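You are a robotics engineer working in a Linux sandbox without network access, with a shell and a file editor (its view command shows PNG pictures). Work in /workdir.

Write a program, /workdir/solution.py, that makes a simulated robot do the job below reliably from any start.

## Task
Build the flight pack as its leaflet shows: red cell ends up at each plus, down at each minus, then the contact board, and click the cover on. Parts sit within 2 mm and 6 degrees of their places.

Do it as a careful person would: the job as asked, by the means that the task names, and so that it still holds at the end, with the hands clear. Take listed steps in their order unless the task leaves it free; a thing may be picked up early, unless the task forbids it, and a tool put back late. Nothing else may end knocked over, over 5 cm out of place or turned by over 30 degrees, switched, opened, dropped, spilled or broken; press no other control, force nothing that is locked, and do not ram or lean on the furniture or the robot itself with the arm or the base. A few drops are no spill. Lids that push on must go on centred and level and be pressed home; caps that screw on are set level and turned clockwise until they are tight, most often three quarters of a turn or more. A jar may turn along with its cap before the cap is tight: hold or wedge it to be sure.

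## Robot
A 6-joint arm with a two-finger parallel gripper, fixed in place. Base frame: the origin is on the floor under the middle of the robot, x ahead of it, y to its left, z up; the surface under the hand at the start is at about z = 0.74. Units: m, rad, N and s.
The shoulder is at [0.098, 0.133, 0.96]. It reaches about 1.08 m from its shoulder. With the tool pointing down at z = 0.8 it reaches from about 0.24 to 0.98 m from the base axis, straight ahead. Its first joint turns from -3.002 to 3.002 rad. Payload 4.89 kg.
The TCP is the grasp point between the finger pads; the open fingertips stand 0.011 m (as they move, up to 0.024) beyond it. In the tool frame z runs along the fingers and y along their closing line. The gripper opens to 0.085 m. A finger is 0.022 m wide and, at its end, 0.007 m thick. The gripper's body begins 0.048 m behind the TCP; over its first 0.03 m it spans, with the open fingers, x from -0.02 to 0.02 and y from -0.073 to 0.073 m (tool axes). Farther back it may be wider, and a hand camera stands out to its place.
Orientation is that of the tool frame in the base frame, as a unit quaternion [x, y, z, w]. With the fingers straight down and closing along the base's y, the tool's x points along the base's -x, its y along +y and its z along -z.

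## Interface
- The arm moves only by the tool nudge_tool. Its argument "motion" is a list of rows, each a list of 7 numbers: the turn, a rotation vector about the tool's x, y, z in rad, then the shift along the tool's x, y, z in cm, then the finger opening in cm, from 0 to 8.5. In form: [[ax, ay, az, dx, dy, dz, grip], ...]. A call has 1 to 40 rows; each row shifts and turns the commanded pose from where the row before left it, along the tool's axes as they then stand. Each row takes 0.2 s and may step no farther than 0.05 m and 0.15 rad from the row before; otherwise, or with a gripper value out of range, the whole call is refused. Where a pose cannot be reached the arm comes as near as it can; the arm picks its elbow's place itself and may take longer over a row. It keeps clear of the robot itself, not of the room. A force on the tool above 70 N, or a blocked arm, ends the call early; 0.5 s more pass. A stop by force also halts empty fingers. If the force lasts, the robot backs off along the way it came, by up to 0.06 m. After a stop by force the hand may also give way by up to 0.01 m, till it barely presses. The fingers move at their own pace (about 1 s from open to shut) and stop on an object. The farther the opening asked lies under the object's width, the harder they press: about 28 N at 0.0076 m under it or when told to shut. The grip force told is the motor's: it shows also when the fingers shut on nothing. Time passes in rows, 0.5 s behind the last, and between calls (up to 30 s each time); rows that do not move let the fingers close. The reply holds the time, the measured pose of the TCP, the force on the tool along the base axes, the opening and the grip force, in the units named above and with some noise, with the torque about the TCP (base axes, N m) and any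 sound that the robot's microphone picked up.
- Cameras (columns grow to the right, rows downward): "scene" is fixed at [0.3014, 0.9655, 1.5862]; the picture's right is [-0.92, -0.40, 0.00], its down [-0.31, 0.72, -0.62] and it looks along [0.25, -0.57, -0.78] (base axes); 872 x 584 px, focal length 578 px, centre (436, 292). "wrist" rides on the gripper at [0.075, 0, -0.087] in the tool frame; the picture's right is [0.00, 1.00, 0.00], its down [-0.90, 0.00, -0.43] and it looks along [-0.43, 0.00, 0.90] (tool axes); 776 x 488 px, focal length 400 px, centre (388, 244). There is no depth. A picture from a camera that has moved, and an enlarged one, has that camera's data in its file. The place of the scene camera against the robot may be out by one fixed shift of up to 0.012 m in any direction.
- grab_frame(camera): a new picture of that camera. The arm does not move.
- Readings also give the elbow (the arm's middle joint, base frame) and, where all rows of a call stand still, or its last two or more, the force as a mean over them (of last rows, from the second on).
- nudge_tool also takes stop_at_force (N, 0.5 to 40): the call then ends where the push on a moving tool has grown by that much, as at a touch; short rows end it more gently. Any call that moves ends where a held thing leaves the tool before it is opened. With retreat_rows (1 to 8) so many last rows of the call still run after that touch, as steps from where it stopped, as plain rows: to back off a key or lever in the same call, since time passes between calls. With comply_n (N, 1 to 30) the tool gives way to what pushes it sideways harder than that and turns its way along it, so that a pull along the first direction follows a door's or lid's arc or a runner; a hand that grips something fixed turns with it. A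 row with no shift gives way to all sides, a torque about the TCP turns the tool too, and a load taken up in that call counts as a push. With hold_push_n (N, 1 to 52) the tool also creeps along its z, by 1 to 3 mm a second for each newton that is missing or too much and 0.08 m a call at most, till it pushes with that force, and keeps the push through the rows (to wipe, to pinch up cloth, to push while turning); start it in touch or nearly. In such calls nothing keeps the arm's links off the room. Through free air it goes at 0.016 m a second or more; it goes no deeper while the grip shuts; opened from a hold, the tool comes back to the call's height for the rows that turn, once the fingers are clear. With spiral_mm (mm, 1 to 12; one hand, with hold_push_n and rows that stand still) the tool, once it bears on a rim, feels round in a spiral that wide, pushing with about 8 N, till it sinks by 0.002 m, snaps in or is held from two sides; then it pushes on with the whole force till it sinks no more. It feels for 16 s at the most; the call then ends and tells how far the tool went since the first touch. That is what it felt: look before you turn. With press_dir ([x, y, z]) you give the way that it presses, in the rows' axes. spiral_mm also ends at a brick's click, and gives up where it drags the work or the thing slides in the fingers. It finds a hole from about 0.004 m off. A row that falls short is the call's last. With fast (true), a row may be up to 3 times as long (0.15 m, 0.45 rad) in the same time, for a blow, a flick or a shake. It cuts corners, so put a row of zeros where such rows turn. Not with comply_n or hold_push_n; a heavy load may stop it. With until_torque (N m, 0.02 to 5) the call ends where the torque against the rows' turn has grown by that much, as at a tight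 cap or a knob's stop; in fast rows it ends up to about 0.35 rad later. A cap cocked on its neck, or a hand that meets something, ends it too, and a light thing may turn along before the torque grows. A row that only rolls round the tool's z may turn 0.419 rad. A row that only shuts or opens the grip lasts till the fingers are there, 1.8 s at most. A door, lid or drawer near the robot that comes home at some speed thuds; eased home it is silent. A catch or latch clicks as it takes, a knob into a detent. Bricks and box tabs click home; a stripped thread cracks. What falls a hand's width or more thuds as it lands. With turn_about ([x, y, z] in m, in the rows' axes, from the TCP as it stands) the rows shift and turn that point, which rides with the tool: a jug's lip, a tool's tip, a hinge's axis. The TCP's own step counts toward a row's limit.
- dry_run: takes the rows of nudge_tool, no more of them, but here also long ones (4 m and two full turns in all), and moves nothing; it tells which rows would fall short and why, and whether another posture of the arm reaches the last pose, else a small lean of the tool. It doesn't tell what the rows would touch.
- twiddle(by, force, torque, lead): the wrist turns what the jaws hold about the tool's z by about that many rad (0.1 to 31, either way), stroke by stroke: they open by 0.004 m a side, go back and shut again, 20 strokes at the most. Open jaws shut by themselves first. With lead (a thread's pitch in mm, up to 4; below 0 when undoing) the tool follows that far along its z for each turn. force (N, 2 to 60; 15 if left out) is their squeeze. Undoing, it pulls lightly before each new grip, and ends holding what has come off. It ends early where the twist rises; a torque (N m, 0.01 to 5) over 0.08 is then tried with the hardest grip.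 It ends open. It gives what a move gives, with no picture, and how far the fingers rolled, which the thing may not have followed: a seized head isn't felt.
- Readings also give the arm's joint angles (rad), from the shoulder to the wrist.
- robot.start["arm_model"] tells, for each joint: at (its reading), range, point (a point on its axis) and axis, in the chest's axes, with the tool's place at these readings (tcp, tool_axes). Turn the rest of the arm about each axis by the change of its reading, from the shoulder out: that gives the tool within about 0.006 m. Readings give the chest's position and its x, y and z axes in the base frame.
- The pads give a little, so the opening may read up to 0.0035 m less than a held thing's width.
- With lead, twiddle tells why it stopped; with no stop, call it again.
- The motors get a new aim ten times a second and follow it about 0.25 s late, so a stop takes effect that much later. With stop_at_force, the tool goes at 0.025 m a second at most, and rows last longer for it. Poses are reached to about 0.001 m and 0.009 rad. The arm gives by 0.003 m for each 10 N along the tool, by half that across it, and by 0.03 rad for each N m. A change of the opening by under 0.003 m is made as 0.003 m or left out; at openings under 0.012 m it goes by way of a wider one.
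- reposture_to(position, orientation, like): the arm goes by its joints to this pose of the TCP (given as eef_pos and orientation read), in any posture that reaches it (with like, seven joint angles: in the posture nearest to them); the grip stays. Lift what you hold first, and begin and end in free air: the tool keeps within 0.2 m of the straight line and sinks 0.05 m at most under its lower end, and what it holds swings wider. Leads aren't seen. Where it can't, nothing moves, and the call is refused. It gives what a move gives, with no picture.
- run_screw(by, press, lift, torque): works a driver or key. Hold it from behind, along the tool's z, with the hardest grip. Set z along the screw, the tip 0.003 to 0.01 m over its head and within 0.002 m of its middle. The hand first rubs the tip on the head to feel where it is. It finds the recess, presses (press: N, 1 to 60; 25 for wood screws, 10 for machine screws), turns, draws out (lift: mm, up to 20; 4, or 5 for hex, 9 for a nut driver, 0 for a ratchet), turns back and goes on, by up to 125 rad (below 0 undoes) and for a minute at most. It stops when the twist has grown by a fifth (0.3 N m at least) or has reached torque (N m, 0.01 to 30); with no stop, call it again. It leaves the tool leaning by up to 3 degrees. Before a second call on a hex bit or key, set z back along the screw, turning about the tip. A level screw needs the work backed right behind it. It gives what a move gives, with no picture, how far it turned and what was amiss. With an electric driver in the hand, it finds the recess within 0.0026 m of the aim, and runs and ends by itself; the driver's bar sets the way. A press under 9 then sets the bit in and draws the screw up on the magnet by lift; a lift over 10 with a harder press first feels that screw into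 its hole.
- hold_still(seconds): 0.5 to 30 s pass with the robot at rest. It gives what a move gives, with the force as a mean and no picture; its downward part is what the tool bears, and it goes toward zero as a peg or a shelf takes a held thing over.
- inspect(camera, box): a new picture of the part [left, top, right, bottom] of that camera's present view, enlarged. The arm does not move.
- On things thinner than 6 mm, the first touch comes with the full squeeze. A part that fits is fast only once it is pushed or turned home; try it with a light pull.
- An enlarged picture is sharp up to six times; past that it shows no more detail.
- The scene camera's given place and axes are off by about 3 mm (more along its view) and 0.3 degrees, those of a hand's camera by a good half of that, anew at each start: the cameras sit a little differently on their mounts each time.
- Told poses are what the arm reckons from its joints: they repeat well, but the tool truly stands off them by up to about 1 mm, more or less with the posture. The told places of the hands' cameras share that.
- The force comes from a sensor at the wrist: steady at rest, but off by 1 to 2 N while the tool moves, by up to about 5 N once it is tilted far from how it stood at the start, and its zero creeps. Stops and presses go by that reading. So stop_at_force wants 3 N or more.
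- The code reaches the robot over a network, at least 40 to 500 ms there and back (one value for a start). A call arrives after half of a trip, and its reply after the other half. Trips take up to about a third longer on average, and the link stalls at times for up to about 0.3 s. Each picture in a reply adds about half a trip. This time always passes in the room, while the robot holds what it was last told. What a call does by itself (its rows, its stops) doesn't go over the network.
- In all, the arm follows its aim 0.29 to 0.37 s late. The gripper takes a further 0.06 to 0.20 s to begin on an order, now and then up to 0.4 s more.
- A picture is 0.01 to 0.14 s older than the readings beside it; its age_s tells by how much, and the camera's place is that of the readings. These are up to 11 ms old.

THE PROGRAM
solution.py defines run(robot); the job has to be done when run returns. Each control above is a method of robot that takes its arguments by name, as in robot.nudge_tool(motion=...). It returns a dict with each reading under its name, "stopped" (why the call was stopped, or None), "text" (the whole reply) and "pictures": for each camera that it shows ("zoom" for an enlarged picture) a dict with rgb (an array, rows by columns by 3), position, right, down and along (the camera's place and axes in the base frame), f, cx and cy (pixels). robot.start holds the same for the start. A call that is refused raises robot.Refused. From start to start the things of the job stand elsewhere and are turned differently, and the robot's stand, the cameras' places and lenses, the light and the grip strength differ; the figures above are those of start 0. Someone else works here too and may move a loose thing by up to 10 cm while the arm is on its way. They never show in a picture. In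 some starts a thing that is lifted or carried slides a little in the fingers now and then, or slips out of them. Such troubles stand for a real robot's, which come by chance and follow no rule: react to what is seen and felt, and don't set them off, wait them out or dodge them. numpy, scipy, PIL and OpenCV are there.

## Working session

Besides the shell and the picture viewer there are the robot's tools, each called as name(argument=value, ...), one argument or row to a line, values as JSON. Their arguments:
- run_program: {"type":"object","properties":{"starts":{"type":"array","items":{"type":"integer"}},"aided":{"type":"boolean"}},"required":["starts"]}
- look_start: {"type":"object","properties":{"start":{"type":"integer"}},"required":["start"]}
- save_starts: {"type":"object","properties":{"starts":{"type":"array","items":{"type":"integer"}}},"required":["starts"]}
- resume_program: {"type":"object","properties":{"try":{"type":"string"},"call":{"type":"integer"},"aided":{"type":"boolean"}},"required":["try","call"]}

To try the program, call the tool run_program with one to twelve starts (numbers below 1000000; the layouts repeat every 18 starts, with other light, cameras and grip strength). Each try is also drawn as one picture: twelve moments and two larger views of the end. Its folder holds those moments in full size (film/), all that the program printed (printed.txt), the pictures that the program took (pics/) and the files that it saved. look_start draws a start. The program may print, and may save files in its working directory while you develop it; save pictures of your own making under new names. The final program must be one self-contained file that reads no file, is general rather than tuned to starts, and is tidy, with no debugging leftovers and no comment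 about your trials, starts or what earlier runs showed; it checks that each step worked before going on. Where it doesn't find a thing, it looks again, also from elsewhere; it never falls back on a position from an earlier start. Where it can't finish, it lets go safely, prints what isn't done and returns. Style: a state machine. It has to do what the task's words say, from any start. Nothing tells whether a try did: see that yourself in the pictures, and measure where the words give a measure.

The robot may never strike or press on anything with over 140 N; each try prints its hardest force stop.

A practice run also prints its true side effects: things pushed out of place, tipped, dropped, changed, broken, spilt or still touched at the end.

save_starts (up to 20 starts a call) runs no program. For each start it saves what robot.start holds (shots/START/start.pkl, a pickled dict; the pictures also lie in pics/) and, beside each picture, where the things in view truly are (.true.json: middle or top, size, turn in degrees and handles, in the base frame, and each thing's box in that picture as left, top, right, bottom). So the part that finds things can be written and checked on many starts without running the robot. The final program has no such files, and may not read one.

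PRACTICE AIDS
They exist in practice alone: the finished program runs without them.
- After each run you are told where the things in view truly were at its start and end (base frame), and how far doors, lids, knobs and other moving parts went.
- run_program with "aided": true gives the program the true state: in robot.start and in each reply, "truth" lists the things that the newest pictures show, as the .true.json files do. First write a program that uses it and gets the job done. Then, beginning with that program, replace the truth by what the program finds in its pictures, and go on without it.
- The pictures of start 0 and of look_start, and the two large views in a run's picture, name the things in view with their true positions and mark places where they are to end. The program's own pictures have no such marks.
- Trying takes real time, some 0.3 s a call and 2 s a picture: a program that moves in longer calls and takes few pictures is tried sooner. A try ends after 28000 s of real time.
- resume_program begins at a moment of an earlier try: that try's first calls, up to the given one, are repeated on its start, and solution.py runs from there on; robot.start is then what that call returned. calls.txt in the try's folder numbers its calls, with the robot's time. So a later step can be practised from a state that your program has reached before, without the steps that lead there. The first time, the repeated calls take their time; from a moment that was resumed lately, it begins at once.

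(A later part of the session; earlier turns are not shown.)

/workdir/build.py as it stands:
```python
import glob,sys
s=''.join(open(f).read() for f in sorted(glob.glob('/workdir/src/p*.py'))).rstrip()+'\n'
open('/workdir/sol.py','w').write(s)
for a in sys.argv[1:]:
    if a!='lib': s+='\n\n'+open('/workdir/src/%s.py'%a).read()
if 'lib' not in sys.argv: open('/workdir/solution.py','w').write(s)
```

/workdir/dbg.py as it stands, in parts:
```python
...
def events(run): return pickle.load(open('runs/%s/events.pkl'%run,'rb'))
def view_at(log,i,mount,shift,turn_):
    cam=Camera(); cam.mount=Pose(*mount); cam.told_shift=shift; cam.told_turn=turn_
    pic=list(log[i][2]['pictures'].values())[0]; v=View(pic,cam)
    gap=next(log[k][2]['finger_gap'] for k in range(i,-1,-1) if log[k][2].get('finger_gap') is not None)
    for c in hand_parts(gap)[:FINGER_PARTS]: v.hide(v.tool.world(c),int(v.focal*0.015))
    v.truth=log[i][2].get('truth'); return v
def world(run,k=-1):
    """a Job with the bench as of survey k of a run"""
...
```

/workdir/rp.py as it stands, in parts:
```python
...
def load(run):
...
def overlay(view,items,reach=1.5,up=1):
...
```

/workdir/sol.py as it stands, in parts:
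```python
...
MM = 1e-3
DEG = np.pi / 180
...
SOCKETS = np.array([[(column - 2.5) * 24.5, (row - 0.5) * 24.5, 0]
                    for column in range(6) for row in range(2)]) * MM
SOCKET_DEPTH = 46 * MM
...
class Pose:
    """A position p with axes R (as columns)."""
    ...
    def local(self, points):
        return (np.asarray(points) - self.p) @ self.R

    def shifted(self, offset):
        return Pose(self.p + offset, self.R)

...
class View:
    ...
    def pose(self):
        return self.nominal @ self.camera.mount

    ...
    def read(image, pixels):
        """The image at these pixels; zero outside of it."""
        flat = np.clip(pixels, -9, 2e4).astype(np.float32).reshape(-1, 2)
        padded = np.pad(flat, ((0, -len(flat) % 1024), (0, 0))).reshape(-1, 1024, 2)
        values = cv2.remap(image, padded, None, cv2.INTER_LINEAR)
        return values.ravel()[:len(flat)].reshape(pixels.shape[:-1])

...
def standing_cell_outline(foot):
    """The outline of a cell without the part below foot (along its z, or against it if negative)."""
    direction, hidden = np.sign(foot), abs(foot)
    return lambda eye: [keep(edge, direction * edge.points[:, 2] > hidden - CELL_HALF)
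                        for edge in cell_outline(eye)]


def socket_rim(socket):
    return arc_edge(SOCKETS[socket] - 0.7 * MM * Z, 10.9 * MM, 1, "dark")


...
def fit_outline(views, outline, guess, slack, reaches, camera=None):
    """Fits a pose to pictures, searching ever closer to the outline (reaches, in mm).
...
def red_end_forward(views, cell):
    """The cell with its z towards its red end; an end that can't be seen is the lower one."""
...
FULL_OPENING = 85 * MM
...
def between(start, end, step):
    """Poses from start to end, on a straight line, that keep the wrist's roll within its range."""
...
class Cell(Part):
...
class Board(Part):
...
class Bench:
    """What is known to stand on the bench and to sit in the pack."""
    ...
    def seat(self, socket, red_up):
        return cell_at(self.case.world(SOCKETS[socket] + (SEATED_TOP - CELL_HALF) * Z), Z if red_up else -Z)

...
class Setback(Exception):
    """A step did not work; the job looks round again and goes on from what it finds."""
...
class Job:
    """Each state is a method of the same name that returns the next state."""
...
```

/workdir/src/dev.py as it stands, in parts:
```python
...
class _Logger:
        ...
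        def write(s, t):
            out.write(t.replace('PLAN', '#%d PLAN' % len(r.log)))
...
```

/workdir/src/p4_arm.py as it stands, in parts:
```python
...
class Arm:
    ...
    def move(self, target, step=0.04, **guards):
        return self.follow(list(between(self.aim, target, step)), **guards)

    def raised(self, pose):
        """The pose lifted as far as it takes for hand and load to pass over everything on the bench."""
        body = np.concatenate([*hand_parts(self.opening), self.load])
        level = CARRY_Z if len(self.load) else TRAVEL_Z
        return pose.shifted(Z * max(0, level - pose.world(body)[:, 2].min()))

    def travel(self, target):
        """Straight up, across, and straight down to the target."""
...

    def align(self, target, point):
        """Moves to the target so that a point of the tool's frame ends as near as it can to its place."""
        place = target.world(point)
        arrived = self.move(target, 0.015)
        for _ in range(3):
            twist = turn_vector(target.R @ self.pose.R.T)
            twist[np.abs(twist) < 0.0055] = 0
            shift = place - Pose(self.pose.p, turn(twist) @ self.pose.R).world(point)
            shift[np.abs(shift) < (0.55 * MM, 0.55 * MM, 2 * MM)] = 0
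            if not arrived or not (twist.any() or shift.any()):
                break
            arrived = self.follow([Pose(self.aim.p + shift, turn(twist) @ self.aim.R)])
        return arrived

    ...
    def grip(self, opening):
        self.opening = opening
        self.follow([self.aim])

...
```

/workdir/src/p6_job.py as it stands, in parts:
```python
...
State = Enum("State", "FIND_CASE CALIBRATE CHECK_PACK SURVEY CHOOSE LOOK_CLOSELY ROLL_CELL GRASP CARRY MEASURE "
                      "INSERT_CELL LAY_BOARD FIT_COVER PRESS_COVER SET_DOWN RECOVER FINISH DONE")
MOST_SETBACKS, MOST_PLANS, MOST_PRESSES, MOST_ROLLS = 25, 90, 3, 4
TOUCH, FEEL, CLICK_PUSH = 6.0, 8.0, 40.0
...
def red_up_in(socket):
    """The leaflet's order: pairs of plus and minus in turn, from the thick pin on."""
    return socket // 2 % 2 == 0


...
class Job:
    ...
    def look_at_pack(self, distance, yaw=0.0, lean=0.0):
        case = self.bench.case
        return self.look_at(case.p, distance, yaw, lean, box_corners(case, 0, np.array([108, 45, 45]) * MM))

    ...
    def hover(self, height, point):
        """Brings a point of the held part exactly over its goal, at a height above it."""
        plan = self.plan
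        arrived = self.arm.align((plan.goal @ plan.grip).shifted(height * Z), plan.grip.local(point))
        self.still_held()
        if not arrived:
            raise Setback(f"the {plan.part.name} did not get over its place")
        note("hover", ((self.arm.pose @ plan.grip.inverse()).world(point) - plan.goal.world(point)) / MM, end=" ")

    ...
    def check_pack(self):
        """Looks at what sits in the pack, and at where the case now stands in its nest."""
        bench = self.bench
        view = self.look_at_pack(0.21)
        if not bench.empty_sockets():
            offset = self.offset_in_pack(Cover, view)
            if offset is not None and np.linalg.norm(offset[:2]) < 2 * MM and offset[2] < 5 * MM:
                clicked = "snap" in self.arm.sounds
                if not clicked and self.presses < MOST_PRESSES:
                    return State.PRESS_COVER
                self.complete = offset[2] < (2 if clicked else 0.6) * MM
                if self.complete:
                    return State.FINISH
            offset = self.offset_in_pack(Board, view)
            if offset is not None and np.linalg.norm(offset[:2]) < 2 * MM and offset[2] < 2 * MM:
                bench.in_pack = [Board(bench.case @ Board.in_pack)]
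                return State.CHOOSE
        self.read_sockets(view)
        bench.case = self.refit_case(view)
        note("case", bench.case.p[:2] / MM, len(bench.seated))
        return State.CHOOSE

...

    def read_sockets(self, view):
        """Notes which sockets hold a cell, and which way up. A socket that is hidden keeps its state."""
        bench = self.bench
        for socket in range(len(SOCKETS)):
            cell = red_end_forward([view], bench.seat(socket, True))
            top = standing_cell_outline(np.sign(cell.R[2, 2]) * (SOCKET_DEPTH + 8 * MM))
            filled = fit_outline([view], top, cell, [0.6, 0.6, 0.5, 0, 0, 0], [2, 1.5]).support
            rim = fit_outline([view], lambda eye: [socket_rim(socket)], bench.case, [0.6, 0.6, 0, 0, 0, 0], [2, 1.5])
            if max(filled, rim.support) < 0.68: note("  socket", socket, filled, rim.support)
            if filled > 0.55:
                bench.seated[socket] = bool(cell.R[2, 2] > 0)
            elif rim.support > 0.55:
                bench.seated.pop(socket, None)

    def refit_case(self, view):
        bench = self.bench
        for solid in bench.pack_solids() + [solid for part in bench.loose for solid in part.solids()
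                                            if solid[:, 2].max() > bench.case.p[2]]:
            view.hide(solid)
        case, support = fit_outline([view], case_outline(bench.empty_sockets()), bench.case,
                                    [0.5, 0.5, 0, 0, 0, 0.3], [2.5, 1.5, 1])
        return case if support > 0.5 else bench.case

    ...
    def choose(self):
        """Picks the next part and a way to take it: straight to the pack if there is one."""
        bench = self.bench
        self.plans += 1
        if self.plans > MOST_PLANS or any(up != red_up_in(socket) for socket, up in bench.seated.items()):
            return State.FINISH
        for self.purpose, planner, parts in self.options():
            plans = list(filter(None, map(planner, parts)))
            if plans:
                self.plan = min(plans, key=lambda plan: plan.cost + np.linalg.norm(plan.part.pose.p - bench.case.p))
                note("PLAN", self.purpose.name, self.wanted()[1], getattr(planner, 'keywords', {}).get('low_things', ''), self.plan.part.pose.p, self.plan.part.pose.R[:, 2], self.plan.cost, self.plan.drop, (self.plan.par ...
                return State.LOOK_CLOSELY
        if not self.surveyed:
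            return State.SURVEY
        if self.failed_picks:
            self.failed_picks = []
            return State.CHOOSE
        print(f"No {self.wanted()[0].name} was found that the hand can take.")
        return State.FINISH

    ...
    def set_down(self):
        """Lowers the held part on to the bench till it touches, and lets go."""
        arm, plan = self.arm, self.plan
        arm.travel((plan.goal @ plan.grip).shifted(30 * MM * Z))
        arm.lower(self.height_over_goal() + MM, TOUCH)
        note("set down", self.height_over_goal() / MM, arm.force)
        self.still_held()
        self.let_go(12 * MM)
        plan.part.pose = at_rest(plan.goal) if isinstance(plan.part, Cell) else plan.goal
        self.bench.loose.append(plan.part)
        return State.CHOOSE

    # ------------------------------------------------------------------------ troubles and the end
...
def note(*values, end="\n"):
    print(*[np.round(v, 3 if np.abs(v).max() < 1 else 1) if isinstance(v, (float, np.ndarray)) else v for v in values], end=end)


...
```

View /workdir/runs/019_start109/pics/068_zoom.png

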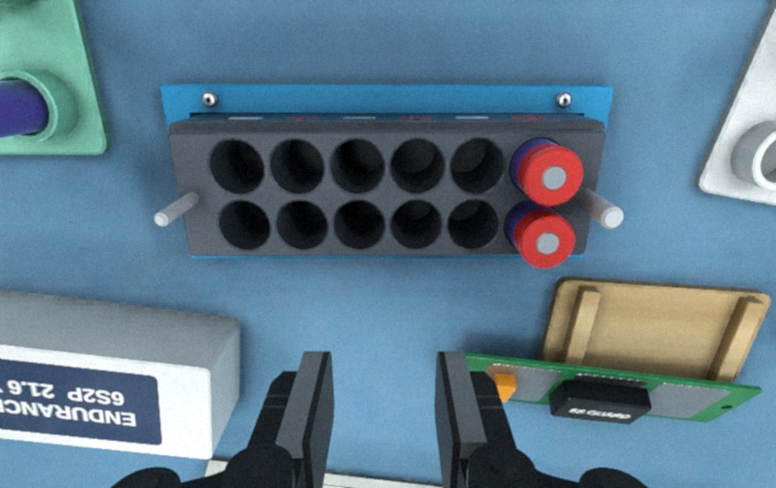

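```bash
cd /workdir && grep -h "socket" runs/01[5-9]*/notes.txt | sed 's/.*  socket/socket/' | awk '{print $2,$3,$4}' | sort -k2 -n | awk '{printf "%s | ", $0} END {print ""}'; cat rp.py
```

```text
1 0.0 0.625 | 10 0.0 0.562 | 10 0.0 0.562 | 10 0.0 0.625 | 10 0.0 0.625 | 10 0.0 0.625 | 10 0.0 0.625 | 10 0.0 0.625 | 10 0.0 0.625 | 10 0.0 0.625 | 10 0.0 0.625 | 11 0.0 0.5 | 11 0.0 0.562 | 11 0.0 0.562 | 11 0.0 0.562 | 11 0.0 0.625 | 11 0.0 0.625 | 11 0.0 0.625 | 11 0.0 0.625 | 11 0.0 0.625 | 5 0.0 0.625 | 9 0.0 0.0 | 9 0.0 0.5 | 1 0.286 0.0 | 1 0.633 0.0 | 0 0.667 0.0 | 
"""helpers for offline work on logged runs"""
import pickle,glob,cv2,numpy as np,json
import sol
from sol import *
def load(run):
    log=pickle.load(open('runs/%s/log.pkl'%run,'rb'))
    files=sorted(glob.glob('runs/%s/pics/*.png'%run)); k=0
    class Lazy(dict):
        def __missing__(s,key):
            if key=='rgb': return cv2.imread(s['file'])[...,::-1].copy()
            raise KeyError(key)
    for name,kw,rep in log:
        for cam in sorted(rep['pictures']):
            assert cam in files[k],(cam,files[k])
            rep['pictures'][cam]=Lazy(rep['pictures'][cam],file=files[k]); k+=1
    return log
class Replay:
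    class Refused(Exception): pass
    class End(BaseException): pass
    def __init__(s,run,strict=True):
        s.log=load(run); s.start=s.log[0][2]; s.i=0; s.strict=strict
    def __getattr__(s,name):
        def call(**kw):
            s.i+=1
            if s.i>=len(s.log): raise s.End()
            n,k,rep=s.log[s.i]
            if n!=name: print('DIVERGED',s.i,n,name); raise s.End()
            return rep
        return call
def overlay(view,items,reach=1.5,up=1):
    im=np.clip(view.rgb*(0.6+0.4*view.open[...,None]),0,255).astype(np.uint8)
    im=cv2.resize(im,None,fx=up,fy=up,interpolation=cv2.INTER_CUBIC)
    for outline,pose in items:
        m=match_edges(view,outline(pose.local(view.pose.p)),pose,reach*MM)
        if not len(m.points): continue
        e=misfit(view,m,pose); px=view.project(pose.world(m.points))[0]
        for p,f,ee,sc in zip(px,m.found,e,m.scale):
            ok=f and abs(ee)<3*np.hypot(0.12*MM,0.35/sc)
            cv2.circle(im,tuple(int(round(c)) for c in ((p+.5)*up-.5)*16),20,(0,255,0) if ok else (255,255,0) if f else (255,0,255),-1,cv2.LINE_AA,4)
    return im
def sheet(ims,cols=2,scale=1.0,out='tmp/a.png'):
    h=max(i.shape[0] for i in ims);w=max(i.shape[1] for i in ims)
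    ims=[np.dstack([i]*3) if i.ndim==2 else i for i in ims]
    ims=[np.pad(i,((0,h-i.shape[0]),(0,w-i.shape[1]),(0,0))) for i in ims]
    while len(ims)%cols: ims.append(ims[0]*0)
    M=np.vstack([np.hstack(ims[k:k+cols]) for k in range(0,len(ims),cols)])
    cv2.imwrite(out,cv2.resize(M,None,fx=scale,fy=scale,interpolation=cv2.INTER_AREA)[...,::-1])
def views_of(run):
    """all wrist views of a run, through an Arm"""
    r=Replay(run); arm=Arm(r); out=[]
    for i,(n,k,rep) in enumerate(r.log):
        if n=='nudge_tool': arm.take_readings(rep)
        elif n in('grab_frame','inspect') and k['camera']=='wrist':
            r.i=i-1; v=arm.look(None if n=='grab_frame' else np.zeros((1,3))); v.truth=rep.get('truth'); v.call=i; out.append(v)
    return arm,out,r
SURVEYS={s:'010_start%d'%s for s in (0,2,3,6,7,8)}|{s:'011_start%d'%s for s in (1,5,9,10,11,12,14,15)}|{s:'009_start%d'%s for s in (13,16,17)}
def survey(s):
    import os
    arm,vs,r=views_of(SURVEYS[s]); fn='tmp/cal%d.pkl'%s
    if not os.path.exists(fn):
        case=match_case(vs[0 if '011' in SURVEYS[s] else 2])
        f=fit_outline(vs[:3],case_outline(range(12)),case,[5,5,0,0,0,3,1.5,1.5,2.5,.3,.3,.3],[5,3,1.5,1,1],arm.camera)
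        pickle.dump((f.pose.p,f.pose.R,arm.camera.mount.p,arm.camera.mount.R),open(fn,'wb'))
    a=pickle.load(open(fn,'rb')); arm.camera.mount=Pose(*a[2:])
    return vs[4:],Pose(*a[:2]),r.start['truth'],vs[:4]
```

```bash
cd /workdir && cat > t17.py <<'E'
from dbg import *
import sys
run=sys.argv[1]; i=int(sys.argv[2])
log=load(run); e=[e for e in events(run) if e[0]=='survey'][0]
_,a,b,case,seated,inp,mount,sh,tu=e
v=view_at(log,i,mount,sh,tu)
for t in v.truth:
    if t['name']=='cell case' or ('lithium' in t['name'] and abs(t['centre'][2]-.779)<.002 and abs(t['centre'][1]-case[0][1])<.07): print({k:t[k] for k in t if k in('name','centre','yaw','tilt')})
print(case[0])
bench=Bench(Pose(*case)); bench.case.p[:2]=(0.597,0.4095)
items=[]
for s in (0,1):
    cell=red_end_forward([v],bench.seat(s,True)); top=standing_cell_outline(np.sign(cell.R[2,2])*(SOCKET_DEPTH+8*MM))
    for slack,reach in (([0.6,0.6,0.5,0,0,0],[2,1.5]),([1,1,0.5,0,0,0],[3.5,2,1.5]),([1,1,0.5,1,1,0],[3.5,2,1.5])):
        f=fit_outline([v],top,cell,slack,reach); print(s,f.support,(f.pose.p-cell.p)/MM)
    items.append((top,cell))
cv2.imwrite('tmp/a.png',overlay(v,items,2,3)[300:900,1400:2000,::-1])
E
python3 t17.py 019_start109 52
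```

```text
{'name': 'purple lithium cell', 'centre': [0.609, 0.472, 0.779], 'yaw': -10.0, 'tilt': 0}
{'name': 'purple lithium cell', 'centre': [0.584, 0.471, 0.779], 'yaw': 131.0, 'tilt': 0}
{'name': 'cell case', 'centre': [0.597, 0.41, 0.782], 'yaw': -90.0, 'tilt': 0}
[0.59682408 0.41018726 0.79      ]
0 0.8666666666666667 [-0.83167673  0.72113653  0.12848292]
0 0.8666666666666667 [-0.90033266  0.83039426  0.10040779]
0 0.9666666666666667 [-0.79543528  0.76542973  0.10049015]
1 0.2619047619047619 [-0.07100582  0.25629955  0.03054006]
1 0.9047619047619048 [-0.29837552  1.9109735   0.10510617]
1 0.9047619047619048 [-0.15871758  1.60994233  0.07570209]
```

View /workdir/tmp/a.png

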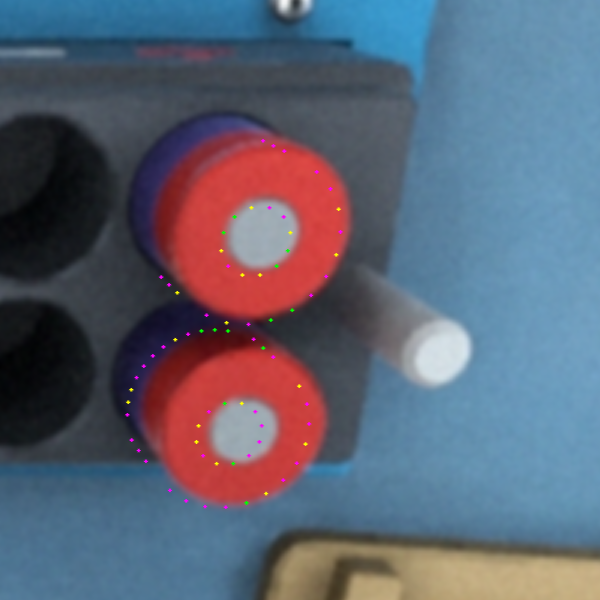

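```bash
cd /workdir && python3 - <<'E'
import re
def sub(f,a,b):
    s=open(f).read(); assert s.count(a)==1,(f,a,s.count(a)); open(f,'w').write(s.replace(a,b))
J='src/p6_job.py'; A='src/p4_arm.py'
sub(J,'''        self.read_sockets(view)
        bench.case = self.refit_case(view)
''','''        unclear = [socket for socket in range(len(SOCKETS)) if not self.read_socket(view, socket)]
        bench.case = self.refit_case(view)
        if unclear:
            view = self.look_at_pack(0.21, 60 * DEG)
            for socket in unclear:
                self.read_socket(view, socket)
''')
s=open(J).read()
a=s.index('    def read_sockets'); b=s.index('    def refit_case')
s=s[:a]+'''    def read_socket(self, view, socket):
        """Notes whether a socket holds a cell, and which way up; tells whether the picture shows it."""
        bench = self.bench
        cell = red_end_forward([view], bench.seat(socket, True))
        top = standing_cell_outline(np.sign(cell.R[2, 2]) * (SOCKET_DEPTH + 8 * MM))
        filled = fit_outline([view], top, cell, [1, 1, 0.5, 0, 0, 0], [3.5, 2, 1.5]).support
        empty = fit_outline([view], lambda eye: [socket_rim(socket)], bench.case, [1, 1, 0, 0, 0, 0], [3, 2, 1.5])
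        if max(filled, empty.support) < 0.68: note("  socket", socket, filled, empty.support)
        if filled > 0.55:
            bench.seated[socket] = bool(cell.R[2, 2] > 0)
        elif empty.support > 0.55:
            bench.seated.pop(socket, None)
        return max(filled, empty.support) > 0.55

'''+s[b:]
open(J,'w').write(s)
sub(J,'''        arrived = self.arm.align((plan.goal @ plan.grip).shifted(height * Z), plan.grip.local(point))
''','''        arrived = self.arm.align((plan.goal @ plan.grip).shifted(height * Z), plan.grip.local(point), FEEL)
''')
sub(A,'''    def align(self, target, point):
        """Moves to the target so that a point of the tool's frame ends as near as it can to its place."""
        place = target.world(point)
        arrived = self.move(target, 0.015)
''','''    def align(self, target, point, force):
        """Moves to the target, unless it meets force, and brings a point of the tool's frame to its place."""
        place = target.world(point)
        arrived = self.move(target, 5 * MM, stop_at_force=force)
''')
sub(J,'''        arm.travel((plan.goal @ plan.grip).shifted(30 * MM * Z))
''','''        arm.travel(arm.raised(plan.goal @ plan.grip))
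''')
sub(J,'''        self.bench.loose.append(plan.part)
        return State.CHOOSE
''','''        self.bench.loose.append(plan.part)
        return State.CHECK_PACK
''')
sub(J,'''        if self.plans > MOST_PLANS or any(up != red_up_in(socket) for socket, up in bench.seated.items()):
            return State.FINISH
''','''        if self.plans > MOST_PLANS:
            return State.FINISH
        for socket in [socket for socket, red_up in bench.seated.items() if red_up != red_up_in(socket)]:
            bench.loose.append(Cell(bench.seat(socket, bench.seated.pop(socket))))
''')
E
python3 build.py dev
cat > t18.py <<'E'
"""socket reading on all check pictures of logged runs against the truth"""
from dbg import *
import sys,multiprocessing as mp
def one(run):
    log=load(run); e=[e for e in events(run) if e[0]=='survey'][0]
    _,a,b,case,seated,inp,mount,sh,tu=e; out=[]
    bench=Bench(Pose(*case))
    for i in range(b,len(log)):
        n,k,rep=log[i]
        if n!='inspect' or k['box'][2]-k['box'][0]<560 or log[i-1][2]['finger_gap']>0.045: continue
        v=view_at(log,i,mount,sh,tu)
        if not v.truth: continue
        cells=[t for t in v.truth if 'lithium' in t['name']]
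        if any(t['name'] in('green contact board','pack cover') and np.linalg.norm(np.array(t['centre'][:2])-case[0][:2])<.02 for t in v.truth): continue
        for s in range(12):
            seat=bench.seat(s,True); there=[t for t in cells if np.linalg.norm(seat.p-t['centre'])<.004]
            cell=red_end_forward([v],seat); top=standing_cell_outline(np.sign(cell.R[2,2])*(SOCKET_DEPTH+8*MM))
            f=fit_outline([v],top,cell,[1,1,.5,0,0,0],[3.5,2,1.5]).support
            r=fit_outline([v],lambda eye:[socket_rim(s)],bench.case,[1,1,0,0,0,0],[3,2,1.5]).support
            out.append((run,i,s,len(there),f,r,(not there) or (there[0]['tilt']<90)==(cell.R[2,2]>0)))
    return out
runs=[d[5:] for a in sys.argv[1:] for d in sorted(glob.glob('runs/%s*'%a))]
R=sum(mp.Pool(8).map(one,runs),[])
full=[r for r in R if r[3]]; em=[r for r in R if not r[3]]
print(len(full),len(em),'polarity wrong',sum(not r[6] for r in R))
print('full: lowest filled',[(r[0][4:],r[1],r[2],round(r[4],2)) for r in sorted(full,key=lambda r:r[4])[:6]],'highest rim',max(r[5] for r in full))
print('empty: lowest rim',[(r[0][4:],r[1],r[2],round(r[5],2)) for r in sorted(em,key=lambda r:r[5])[:8]],'highest filled',sorted(round(r[4],2) for r in em)[-5:])
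E
nproc; time python3 t18.py 016 017 019
```

```text
2
2428 2084 polarity wrong 0
full: lowest filled [('start22', 186, 4, np.float64(0.73)), ('start5', 89, 3, np.float64(0.75)), ('start27', 120, 2, np.float64(0.75)), ('start30', 185, 11, np.float64(0.75)), ('start111', 236, 1, np.float64(0.76)), ('start5', 76, 0, np.float64(0.77))] highest rim 0.5625
empty: lowest rim [('start109', 268, 11, np.float64(0.56)), ('start6', 171, 11, np.float64(0.62)), ('start32', 147, 9, np.float64(0.62)), ('start102', 77, 8, np.float64(0.62)), ('start102', 175, 11, np.float64(0.62)), ('start103', 221, 11, np.float64(0.62)), ('start106', 203, 11, np.float64(0.62)), ('start110', 168, 11, np.float64(0.62))] highest filled [0.0, 0.0, 0.0, 0.0, 0.0]
real	0m22.307s
user	0m42.540s
sys	0m0.844s
```

```bash
cd /workdir && cat mkresume.py src/rs.py; grep -n "PLAN" runs/019_start101/notes.txt | tail -3 | cut -c1-200; python3 - <<'E'
from dbg import *
import re
for d in sorted(glob.glob('runs/01[5-9]*')):
    log=pickle.load(open(d+'/log.pkl','rb'))
    for i,(n,k,rep) in enumerate(log):
        if rep.get('stopped') and 'left the tool' in rep['stopped']:
            p0=np.array(log[i-1][2]['eef_pos']); p1=np.array(rep['eef_pos'])
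            print(d[5:],i,rep['stopped'][:18],'of',len(k['motion']),'moved',np.round((p1-p0)*1000),'dt',round(rep['time_s']-log[i-1][2]['time_s'],1),rep.get('heard'),log[i-1][2]['finger_gap'])
E
```

```text
"""python3 mkresume.py run survey_index [extra python]: builds solution.py that starts at SURVEY with that survey's state; prints the call to resume from"""
import sys,pickle,subprocess,numpy as np
run=sys.argv[1]; e=[e for e in pickle.load(open('runs/%s/events.pkl'%run,'rb')) if e[0]=='survey'][int(sys.argv[2])]
log=pickle.load(open('runs/%s/log.pkl'%run,'rb'))
_,a,b,case,seated,inp,mount,sh,tu=e
L=lambda x:'np.array(%r)'%np.asarray(x).tolist()
open('src/rs.py','w').write(f'''
def run(robot):
    robot.start = dict(robot.start, pictures=robot.grab_frame(camera="wrist")["pictures"])
    job = Job(robot); c = job.arm.camera
    job.arm.camera_offsets = [0] * 9
    c.mount = Pose({L(mount[0])}, {L(mount[1])}); c.told_shift = {L(sh)}; c.told_turn = {L(tu)}
    job.bench = b = Bench(Pose({L(case[0])}, {L(case[1])})); b.measured = True; b.seated = {seated!r}
    if {inp}: b.in_pack = [Board(b.case @ Board.in_pack)]
    job.find_case = lambda: State.SURVEY
    {sys.argv[3] if len(sys.argv)>3 else ''}
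    job.run()
''')
subprocess.run('python3 build.py rs dev',shell=True); print('resume at call',a,log[a][0])

def run(robot):
    robot.start = dict(robot.start, pictures=robot.grab_frame(camera="wrist")["pictures"])
    job = Job(robot); c = job.arm.camera
    job.arm.camera_offsets = [0] * 9
    c.mount = Pose(np.array([-5.40609207011523e-05, 0.0007748600726115584, -8.907025351807502e-05]), np.array([[0.9999974232275951, -0.0011819238701428402, 0.0019381935237091613], [0.0011815591931761374, 0.999999284043844, 0.00018928727481296118], [-0.0019384158591959878, -0.00018699669668668738, 0.9999981037862984]])); c.told_shift = np.array([-0.0007677572456607218, -0.0008827034180622501, -3.0766195653342265e-05]); c.told_turn = np.array([[0.9999996790911966, -0.00024260816281350213, -0.0007635173757496666], [0.00024336815017884816, 0.999999474934244, 0.0009954411984592062], [0.0007632754726924781, -0.0009956266948247384, 0.999999213068709]])
    job.bench = b = Bench(Pose(np.array([0.7464136593070515, 0.4103186267473025, 0.7900000361670212]), np.array([[0.0033956080151063828, 0.9999942349064791, -1.1401532973779988e-07], [-0.9999942349064855, 0.003395608015104188, -1.94265213375526e-08], [-1.9039257974351014e-08, 1.1408063728033575e-07, 0.9999999999999934]]))); b.measured = True; b.seated = {0: True, 1: True, 2: False, 3: False, 4: True, 5: True, 6: False, 7: False, 8: True}
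    if False: b.in_pack = [Board(b.case @ Board.in_pack)]
    job.find_case = lambda: State.SURVEY
    
    job.run()
47:#174 PLAN INSERT_CELL 11  [0.561 0.128 0.781] [-0. -0. -1.] 0.317 0.021 [ 0.  0. -1.]
51:#188 PLAN LAY_BOARD None  [0.775 0.454 0.754] [ 0.436 -0.202  0.877] 1.8 0.0 [-0.169  0.078 -0.982]
55:#202 PLAN FIT_COVER None  [0.793 0.241 0.794] [-0.024  0.006  1.   ] 0.002 0.0 [ 0.024 -0.006 -1.   ]
015_start7 90 stopped in row 4:  of 13 moved [ 0.  0. 78.] dt 1.4 None 0.0209
015_start7 181 stopped in row 5:  of 34 moved [-0.  0. 99.] dt 1.4 None 0.0205
015_start7 208 stopped in row 7:  of 21 moved [-11. -42. 100.] dt 2.0 thud 0.0205
015_start7 247 stopped in row 5:  of 28 moved [ 0. -0. 98.] dt 1.4 None 0.0205
016_start16 172 stopped in row 5:  of 7 moved [  1.  -0. -15.] dt 2.0 None 0.0204
016_start17 178 stopped in row 4:  of 14 moved [-0. -1. 90.] dt 1.4 None 0.0208
016_start7 267 stopped in row 8:  of 27 moved [-12.  -9.  86.] dt 2.1 None 0.05
017_start20 109 stopped in row 4:  of 10 moved [-1. -0. 91.] dt 1.5 None 0.0207
017_start31 109 stopped in row 6:  of 9 moved [ -0.  -1. 100.] dt 1.9 None 0.0209
017_start31 235 stopped in row 5:  of 32 moved [ 0.  0. 94.] dt 1.9 None 0.0204
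019_start103 72 stopped in row 5:  of 10 moved [-0. -0. 92.] dt 1.5 None 0.0207
019_start103 229 stopped in row 4:  of 40 moved [ 0.  0. 98.] dt 1.6 None 0.0203
019_start108 125 stopped in row 5:  of 12 moved [-0. -0. 91.] dt 1.7 None 0.0209
019_start108 208 stopped in row 5:  of 11 moved [-0. -0. 92.] dt 1.8 None 0.0209
019_start111 56 stopped in row 10: of 10 moved [ 117. -112.   92.] dt 2.7 thud 0.0208
019_start111 163 stopped in row 5:  of 15 moved [ 0. -0. 98.] dt 1.3 None 0.0208
019_start111 334 stopped in row 6:  of 12 moved [ -0.   0. 101.] dt 1.6 None 0.058
019_start31 171 stopped in row 22: of 22 moved [   2. -673.  100.] dt 5.6 None 0.0204
```

```bash
cd /workdir && cat > mkdrop.py <<'E'
"""python3 mkdrop.py run first_socket|board|cover "{'Board':[.3],'Cover':[.5]}" : resume stub that drops parts at shares of the carry"""
import sys,pickle,subprocess,re,numpy as np
run=sys.argv[1]; e=[e for e in pickle.load(open('runs/%s/events.pkl'%run,'rb')) if e[0]=='survey'][0]
_,a,b,case,seated,inp,mount,sh,tu=e
what=sys.argv[2]; key={'board':'LAY_BOARD','cover':'FIT_COVER'}.get(what,'INSERT_CELL %s '%what)
call=int(re.search(r'#(\d+) PLAN '+key,open('runs/%s/notes.txt'%run).read()).group(1))-2
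n=int(what) if what.isdigit() else 12
L=lambda x:'np.array(%r)'%np.asarray(x).tolist()
open('src/rs.py','w').write(f'''
def run(robot):
    robot.start = dict(robot.start, pictures=robot.grab_frame(camera="wrist")["pictures"])
    job = Job(robot); c = job.arm.camera
    job.arm.camera_offsets = [0] * 9
    c.mount = Pose({L(mount[0])}, {L(mount[1])}); c.told_shift = {L(sh)}; c.told_turn = {L(tu)}
    job.bench = b = Bench(Pose({L(case[0])}, {L(case[1])})); b.measured = True; b.seated = {{s: red_up_in(s) for s in range({n})}}
    if {what=='cover'}: b.in_pack = [Board(b.case @ Board.in_pack)]
    job.find_case = lambda: State.SURVEY
    drops = {sys.argv[3]}
    carry = job.carry
    def dropping():
        todo = drops.get(type(job.plan.part).__name__)
        if not todo: return carry()
        arm = job.arm; share = todo.pop(0)
        path = list(between(arm.raised(arm.aim), arm.raised(job.plan.goal @ job.plan.grip), 0.002))
        arm.travel(arm.raised(path[int(share * (len(path) - 1))])); arm.grip(min(FULL_OPENING, arm.gap + 0.012))
        raise Setback('forced drop at %s' % share)
    job.carry = dropping
    {sys.argv[4] if len(sys.argv)>4 else ''}
    job.run()
''')
subprocess.run('python3 build.py rs dev',shell=True); print('resume at call',call)
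E
python3 mkdrop.py 019_start110 board "{'Board':[.3,.6,1.0],'Cover':[.3]}"
```

```text
resume at call 180
```

resume_program(
  try="019_start110",
  call=180,
  aided=true,
)

```text
start 110: the program ran to its end; ended at 721 s after 167 calls; force stops 0; side effects: none; picture: runs/020_start110/film.png
truly, at the start (base frame, m): purple lithium cell middle [0.57, 0.745, 0.775], turned 68.0 degrees; purple lithium cell middle [0.562, 0.239, 0.775], turned -103.0 degrees; purple lithium cell middle [0.556, 0.578, 0.781], turned -7.0 degrees; purple lithium cell middle [0.549, 0.524, 0.781], turned -7.0 degrees; purple lithium cell middle [0.699, 0.608, 0.775], turned -66.0 degrees; purple lithium cell middle [0.609, 0.571, 0.781], turned -7.0 degrees; purple lithium cell middle [0.61, 0.251, 0.781], turned 0.0 degrees; purple lithium cell middle [0.664, 0.251, 0.781], turned 0.0 degrees; purple lithium cell middle [0.587, 0.447, 0.775], turned -92.0 degrees; purple lithium cell middle [0.745, 0.227, 0.775], turned 157.0 degrees; purple lithium cell middle [0.61, 0.143, 0.781], turned 0.0 degrees; purple lithium cell middle [0.664, 0.143, 0.781], turned 0.0 degrees; green contact board middle [0.83, 0.542, 0.764], turned 94.0 degrees; pack cover middle [0.834, 0.226, 0.767], turned -90.0 degrees; white cell stand middle [0.582, 0.575, 0.752], turned -97.0 degrees; cell case middle [0.697, 0.41, 0.782], turned -90.0 degrees
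truly, at the end (base frame, m): pack cover middle [0.697, 0.41, 0.807], turned -90.0 degrees; cell case middle [0.697, 0.41, 0.782], turned -90.0 degrees; contact board rest middle [0.813, 0.518, 0.748], turned -64.0 degrees; white cell stand middle [0.582, 0.575, 0.752], turned -97.0 degrees; green cell stand middle [0.637, 0.197, 0.752], turned -90.0 degrees; flight pack leaflet middle [1.037, 0.408, 0.873], turned -95.0 degrees; green signal lead middle [0.752, 0.04, 0.743]; green signal plug middle [0.861, 0.062, 0.746], turned -90.0 degrees
   [26 nudge_tool] None | thud
CARRY: forced drop at 0.3
CARRY: forced drop at 0.6
CARRY: forced drop at 1.0
   [126 nudge_tool] None | thud
CARRY: forced drop at 0.3
   [163 nudge_tool] None | snap
The pack is built.
```

```bash
cd /workdir && cut -c1-230 runs/020_start110/notes.txt
```

```text
survey 0 0 True True
#18 PLAN LAY_BOARD None  [0.83  0.543 0.759] [0.011 0.001 1.   ] 1.8 0.0 [ 0.298  0.019 -0.954]
  close 0.918 [ 0.12  -0.485 -0.71 ] <err [ 0.   0.8 -2.7] tilt 0.7 0> grip 50.0 [-0.7  0.8 -0.2]

   [26 nudge_tool] None | thud
CARRY: forced drop at 0.3
case [696.9 410.1] 12
survey 0 0 True True
#46 PLAN LAY_BOARD None  [0.787 0.508 0.757] [0.005 0.181 0.983] 0.908 0.0 [ 0.058  0.018 -0.998]
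  close 0.866 [ 0.042 -0.482 -0.644] <err [ 0.3 -0.3 -1.8] tilt 9.6 10> grip 50.0 [-1.   1.   0.2]
CARRY: forced drop at 0.6
case [696.9 410.1] 12
survey 0 0 True True
#74 PLAN LAY_BOARD None  [0.774 0.404 0.747] [-0.054 -0.028  0.998] 0.386 0.0 [ 0.054  0.028 -0.998]
  close 0.888 [ 0.03  -0.494 -0.558] <err [ 0.3  0.3 -2. ] tilt 3.1 4> grip 50.0 [-1.2  0.9  0.4]
CARRY: forced drop at 1.0
  socket 0 0.0 0.0
  socket 1 0.0 0.0
  socket 2 0.281 0.0
  socket 3 0.0 0.0
  socket 4 0.0 0.0
  socket 5 0.0 0.0
  socket 6 0.0 0.0
  socket 7 0.0 0.0
  socket 8 0.0 0.0
  socket 9 0.0 0.0
  socket 10 0.0 0.0
  socket 11 0.0 0.0
  socket 0 0.0 0.0
  socket 1 0.0 0.0
  socket 2 0.0 0.0
  socket 3 0.0 0.0
  socket 4 0.0 0.0
  socket 5 0.0 0.0
  socket 6 0.0 0.0
  socket 7 0.0 0.0
  socket 8 0.25 0.0
  socket 9 0.156 0.0
  socket 10 0.0 0.0
  socket 11 0.0 0.0
case [696.9 410.1] 12
survey 0 0 True True
#104 PLAN LAY_BOARD None  [0.699 0.41  0.824] [0.357 0.004 0.934] 0.396 0.0 [-0.357 -0.004 -0.934]
  close 0.886 [ 0.174 -0.448  0.287] <err [-1.4  0.  -1.4] tilt 18.7 21> grip 50.0 [-0.7  1.7  1. ]
<err [-0.5  0.1 -1.4] tilt 2.7 3>   held 0.835 [-0.361  0.3   -0.39 ] [-2.7  0.3  0.1] hover [-0.1  0.4 14.9] lowered -0.331 -3.0 [-1.6  1.5  0.1]
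contact board 0.903 [-0.743  0.158 -0.536] [0.873 0.101 0.027]
#118 PLAN FIT_COVER None  [0.834 0.227 0.794] [ 0.013 -0.01   1.   ] 0.002 0.0 [-0.013  0.01  -1.   ]
  close 0.995 [-0.285 -0.152  0.379] <err [-0.9  0.6  0.1] tilt 0.6 0> grip 58.0 [-1.2  1.4  0.7]

   [126 nudge_tool] None | thud
CARRY: forced drop at 0.3
contact board 0.938 [-1.   0.3 -0.6] [ 1.1 -0.3 -0. ]
survey 0 0 False True
#146 PLAN FIT_COVER None  [0.79  0.275 0.794] [ 0.012 -0.001  1.   ] 0.004 0.0 [-0.012  0.001 -1.   ]
  close 0.971 [-0.09  -0.443  0.45 ] <err [-0.3 -0.1  0.6] tilt 0.4 0> grip 58.0 [-2.1  1.3  2.1]
<err [ 0.6 -0.4  0.9] tilt 0.3 0>   held 0.977 [ 0.506 -0.296 -0.092] [ 0.001 -0.048  0.08 ] hover [ 0.2  0.5 47.3] lowered 2.0 -3.0 [-0.9  1.2  1.3]
cover 0.972 [-0.4 -0.4  1.7] [-0.212  0.189 -0.124]

   [163 nudge_tool] None | snap
pressed -1.2 [-7.5 -1.2 39.8] snap
cover 0.986 [-0.181  0.512  0.377] [-0.238  0.174 -0.033]
The pack is built.
```

View /workdir/runs/020_start110/film.png

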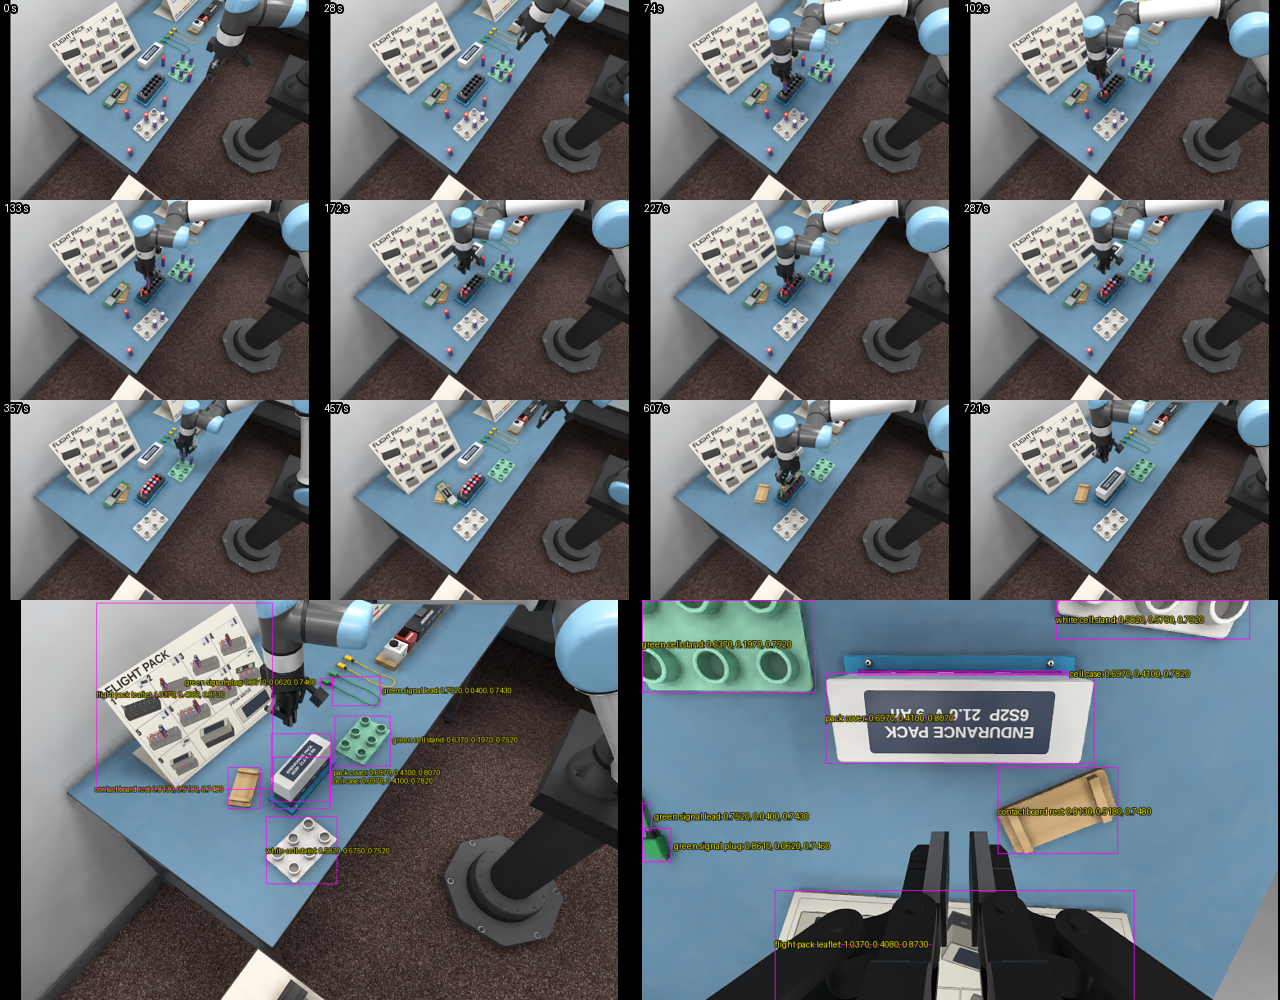

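```bash
cd /workdir && python3 mkdrop.py 019_start110 cover "{'Cover':[1.0,.5,.6,.7]}"
```

```text
resume at call 194
```

resume_program(
  try="019_start110",
  call=194,
  aided=true,
)

```text
start 110: the program ran to its end; ended at 496 s after 36 calls; force stops 0; side effects: none; picture: runs/021_start110/film.png
truly, at the start (base frame, m): purple lithium cell middle [0.57, 0.745, 0.775], turned 68.0 degrees; purple lithium cell middle [0.562, 0.239, 0.775], turned -103.0 degrees; purple lithium cell middle [0.556, 0.578, 0.781], turned -7.0 degrees; purple lithium cell middle [0.549, 0.524, 0.781], turned -7.0 degrees; purple lithium cell middle [0.699, 0.608, 0.775], turned -66.0 degrees; purple lithium cell middle [0.609, 0.571, 0.781], turned -7.0 degrees; purple lithium cell middle [0.61, 0.251, 0.781], turned 0.0 degrees; purple lithium cell middle [0.664, 0.251, 0.781], turned 0.0 degrees; purple lithium cell middle [0.587, 0.447, 0.775], turned -92.0 degrees; purple lithium cell middle [0.745, 0.227, 0.775], turned 157.0 degrees; purple lithium cell middle [0.61, 0.143, 0.781], turned 0.0 degrees; purple lithium cell middle [0.664, 0.143, 0.781], turned 0.0 degrees; green contact board middle [0.83, 0.542, 0.764], turned 94.0 degrees; pack cover middle [0.834, 0.226, 0.767], turned -90.0 degrees; white cell stand middle [0.582, 0.575, 0.752], turned -97.0 degrees; cell case middle [0.697, 0.41, 0.782], turned -90.0 degrees
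truly, at the end (base frame, m): pack cover middle [0.698, 0.41, 0.807], turned -90.0 degrees; cell case middle [0.698, 0.41, 0.782], turned -90.0 degrees; contact board rest middle [0.813, 0.518, 0.748], turned -64.0 degrees; white cell stand middle [0.582, 0.575, 0.752], turned -97.0 degrees; green cell stand middle [0.637, 0.197, 0.752], turned -90.0 degrees; flight pack leaflet middle [1.037, 0.408, 0.873], turned -95.0 degrees; green signal plug middle [0.861, 0.062, 0.746], turned -90.0 degrees; green signal lead middle [0.752, 0.04, 0.743]
CARRY: forced drop at 1.0
   [32 nudge_tool] None | snap
The pack is built.
```

```bash
cd /workdir && python3 mkdrop.py 019_start110 cover "{'Cover':[.6,.7,.8,.9]}"
```

```text
resume at call 194
```

resume_program(
  try="019_start110",
  call=194,
  aided=true,
)

```text
start 110: the program ran to its end; ended at 565 s after 67 calls; force stops 0; side effects: none; picture: runs/022_start110/film.png
truly, at the start (base frame, m): purple lithium cell middle [0.57, 0.745, 0.775], turned 68.0 degrees; purple lithium cell middle [0.562, 0.239, 0.775], turned -103.0 degrees; purple lithium cell middle [0.556, 0.578, 0.781], turned -7.0 degrees; purple lithium cell middle [0.549, 0.524, 0.781], turned -7.0 degrees; purple lithium cell middle [0.699, 0.608, 0.775], turned -66.0 degrees; purple lithium cell middle [0.609, 0.571, 0.781], turned -7.0 degrees; purple lithium cell middle [0.61, 0.251, 0.781], turned 0.0 degrees; purple lithium cell middle [0.664, 0.251, 0.781], turned 0.0 degrees; purple lithium cell middle [0.587, 0.447, 0.775], turned -92.0 degrees; purple lithium cell middle [0.745, 0.227, 0.775], turned 157.0 degrees; purple lithium cell middle [0.61, 0.143, 0.781], turned 0.0 degrees; purple lithium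 cell middle [0.664, 0.143, 0.781], turned 0.0 degrees; green contact board middle [0.83, 0.542, 0.764], turned 94.0 degrees; pack cover middle [0.834, 0.226, 0.767], turned -90.0 degrees; white cell stand middle [0.582, 0.575, 0.752], turned -97.0 degrees; cell case middle [0.697, 0.41, 0.782], turned -90.0 degrees
truly, at the end (base frame, m): purple lithium cell middle [0.684, 0.373, 0.779], turned -102.0 degrees; purple lithium cell middle [0.684, 0.398, 0.779], turned 13.0 degrees; purple lithium cell middle [0.684, 0.447, 0.779], turned 0.0 degrees; purple lithium cell middle [0.684, 0.472, 0.779], turned -93.0 degrees; purple lithium cell middle [0.684, 0.423, 0.779], turned 157.0 degrees; purple lithium cell middle [0.685, 0.349, 0.779], turned 0.0 degrees; green contact board middle [0.697, 0.41, 0.822], turned -90.0 degrees; pack cover middle [0.895, 0.335, 0.767], turned -91.0 degrees; green signal plug middle [0.861, 0.062, 0.746], turned -90.0 degrees; green signal lead middle [0.752, 0.04, 0.743]; green signal plug middle [0.861, 0.018, 0.746], turned -90.0 degrees; yellow signal plug middle [0.861, -0.028, 0.746], turned -90.0 degrees; yellow signal lead middle [0.752, -0.05, 0.743]; yellow signal plug middle [0.861, -0.072, 0.746], turned -90.0 degrees; green cell stand middle [0.637, 0.197, 0.752], turned -90.0 degrees
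CARRY: forced drop at 0.6
No cover was found that the hand can take.
Not done: the cover.
```

View /workdir/runs/022_start110/film.png

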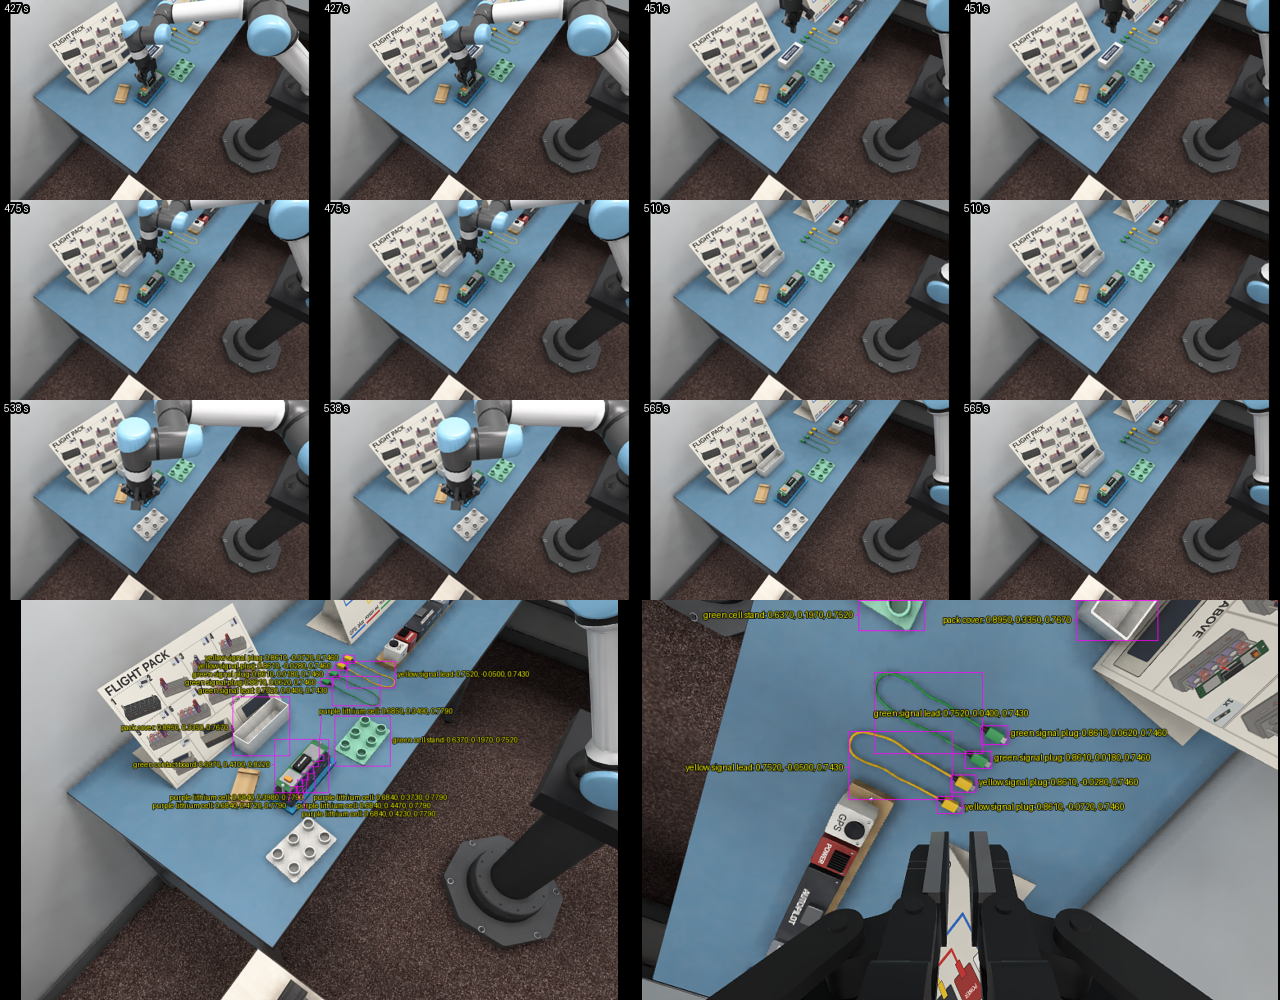

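```bash
cd /workdir && python3 mkdrop.py 019_start110 8 "{}" "right = red_up_in; globals()['red_up_in'] = lambda s: right(s) != (s == 8); ic = job.insert_cell; job.insert_cell = lambda: (globals().update(red_up_in=right), ic())[1]"
```

```text
resume at call 128
```

resume_program(
  try="019_start110",
  call=128,
  aided=true,
)

```text
start 110: the program ran to its end; ended at 599 s after 133 calls; force stops 0; side effects: none; picture: runs/023_start110/film.png
truly, at the start (base frame, m): purple lithium cell middle [0.57, 0.745, 0.775], turned 68.0 degrees; purple lithium cell middle [0.562, 0.239, 0.775], turned -103.0 degrees; purple lithium cell middle [0.556, 0.578, 0.781], turned -7.0 degrees; purple lithium cell middle [0.549, 0.524, 0.781], turned -7.0 degrees; purple lithium cell middle [0.699, 0.608, 0.775], turned -66.0 degrees; purple lithium cell middle [0.609, 0.571, 0.781], turned -7.0 degrees; purple lithium cell middle [0.61, 0.251, 0.781], turned 0.0 degrees; purple lithium cell middle [0.664, 0.251, 0.781], turned 0.0 degrees; purple lithium cell middle [0.587, 0.447, 0.775], turned -92.0 degrees; purple lithium cell middle [0.745, 0.227, 0.775], turned 157.0 degrees; purple lithium cell middle [0.61, 0.143, 0.781], turned 0.0 degrees; purple lithium cell middle [0.664, 0.143, 0.781], turned 0.0 degrees; green contact board middle [0.83, 0.542, 0.764], turned 94.0 degrees; pack cover middle [0.834, 0.226, 0.767], turned -90.0 degrees; white cell stand middle [0.582, 0.575, 0.752], turned -97.0 degrees; cell case middle [0.697, 0.41, 0.782], turned -90.0 degrees
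truly, at the end (base frame, m): pack cover middle [0.697, 0.41, 0.807], turned -90.0 degrees; cell case middle [0.697, 0.41, 0.782], turned -90.0 degrees; contact board rest middle [0.813, 0.518, 0.748], turned -64.0 degrees; white cell stand middle [0.582, 0.575, 0.752], turned -97.0 degrees; green cell stand middle [0.637, 0.197, 0.752], turned -90.0 degrees; flight pack leaflet middle [1.037, 0.408, 0.873], turned -95.0 degrees; green signal plug middle [0.861, 0.062, 0.746], turned -90.0 degrees; green signal lead middle [0.752, 0.04, 0.743]
   [129 nudge_tool] None | snap
The pack is built.
```

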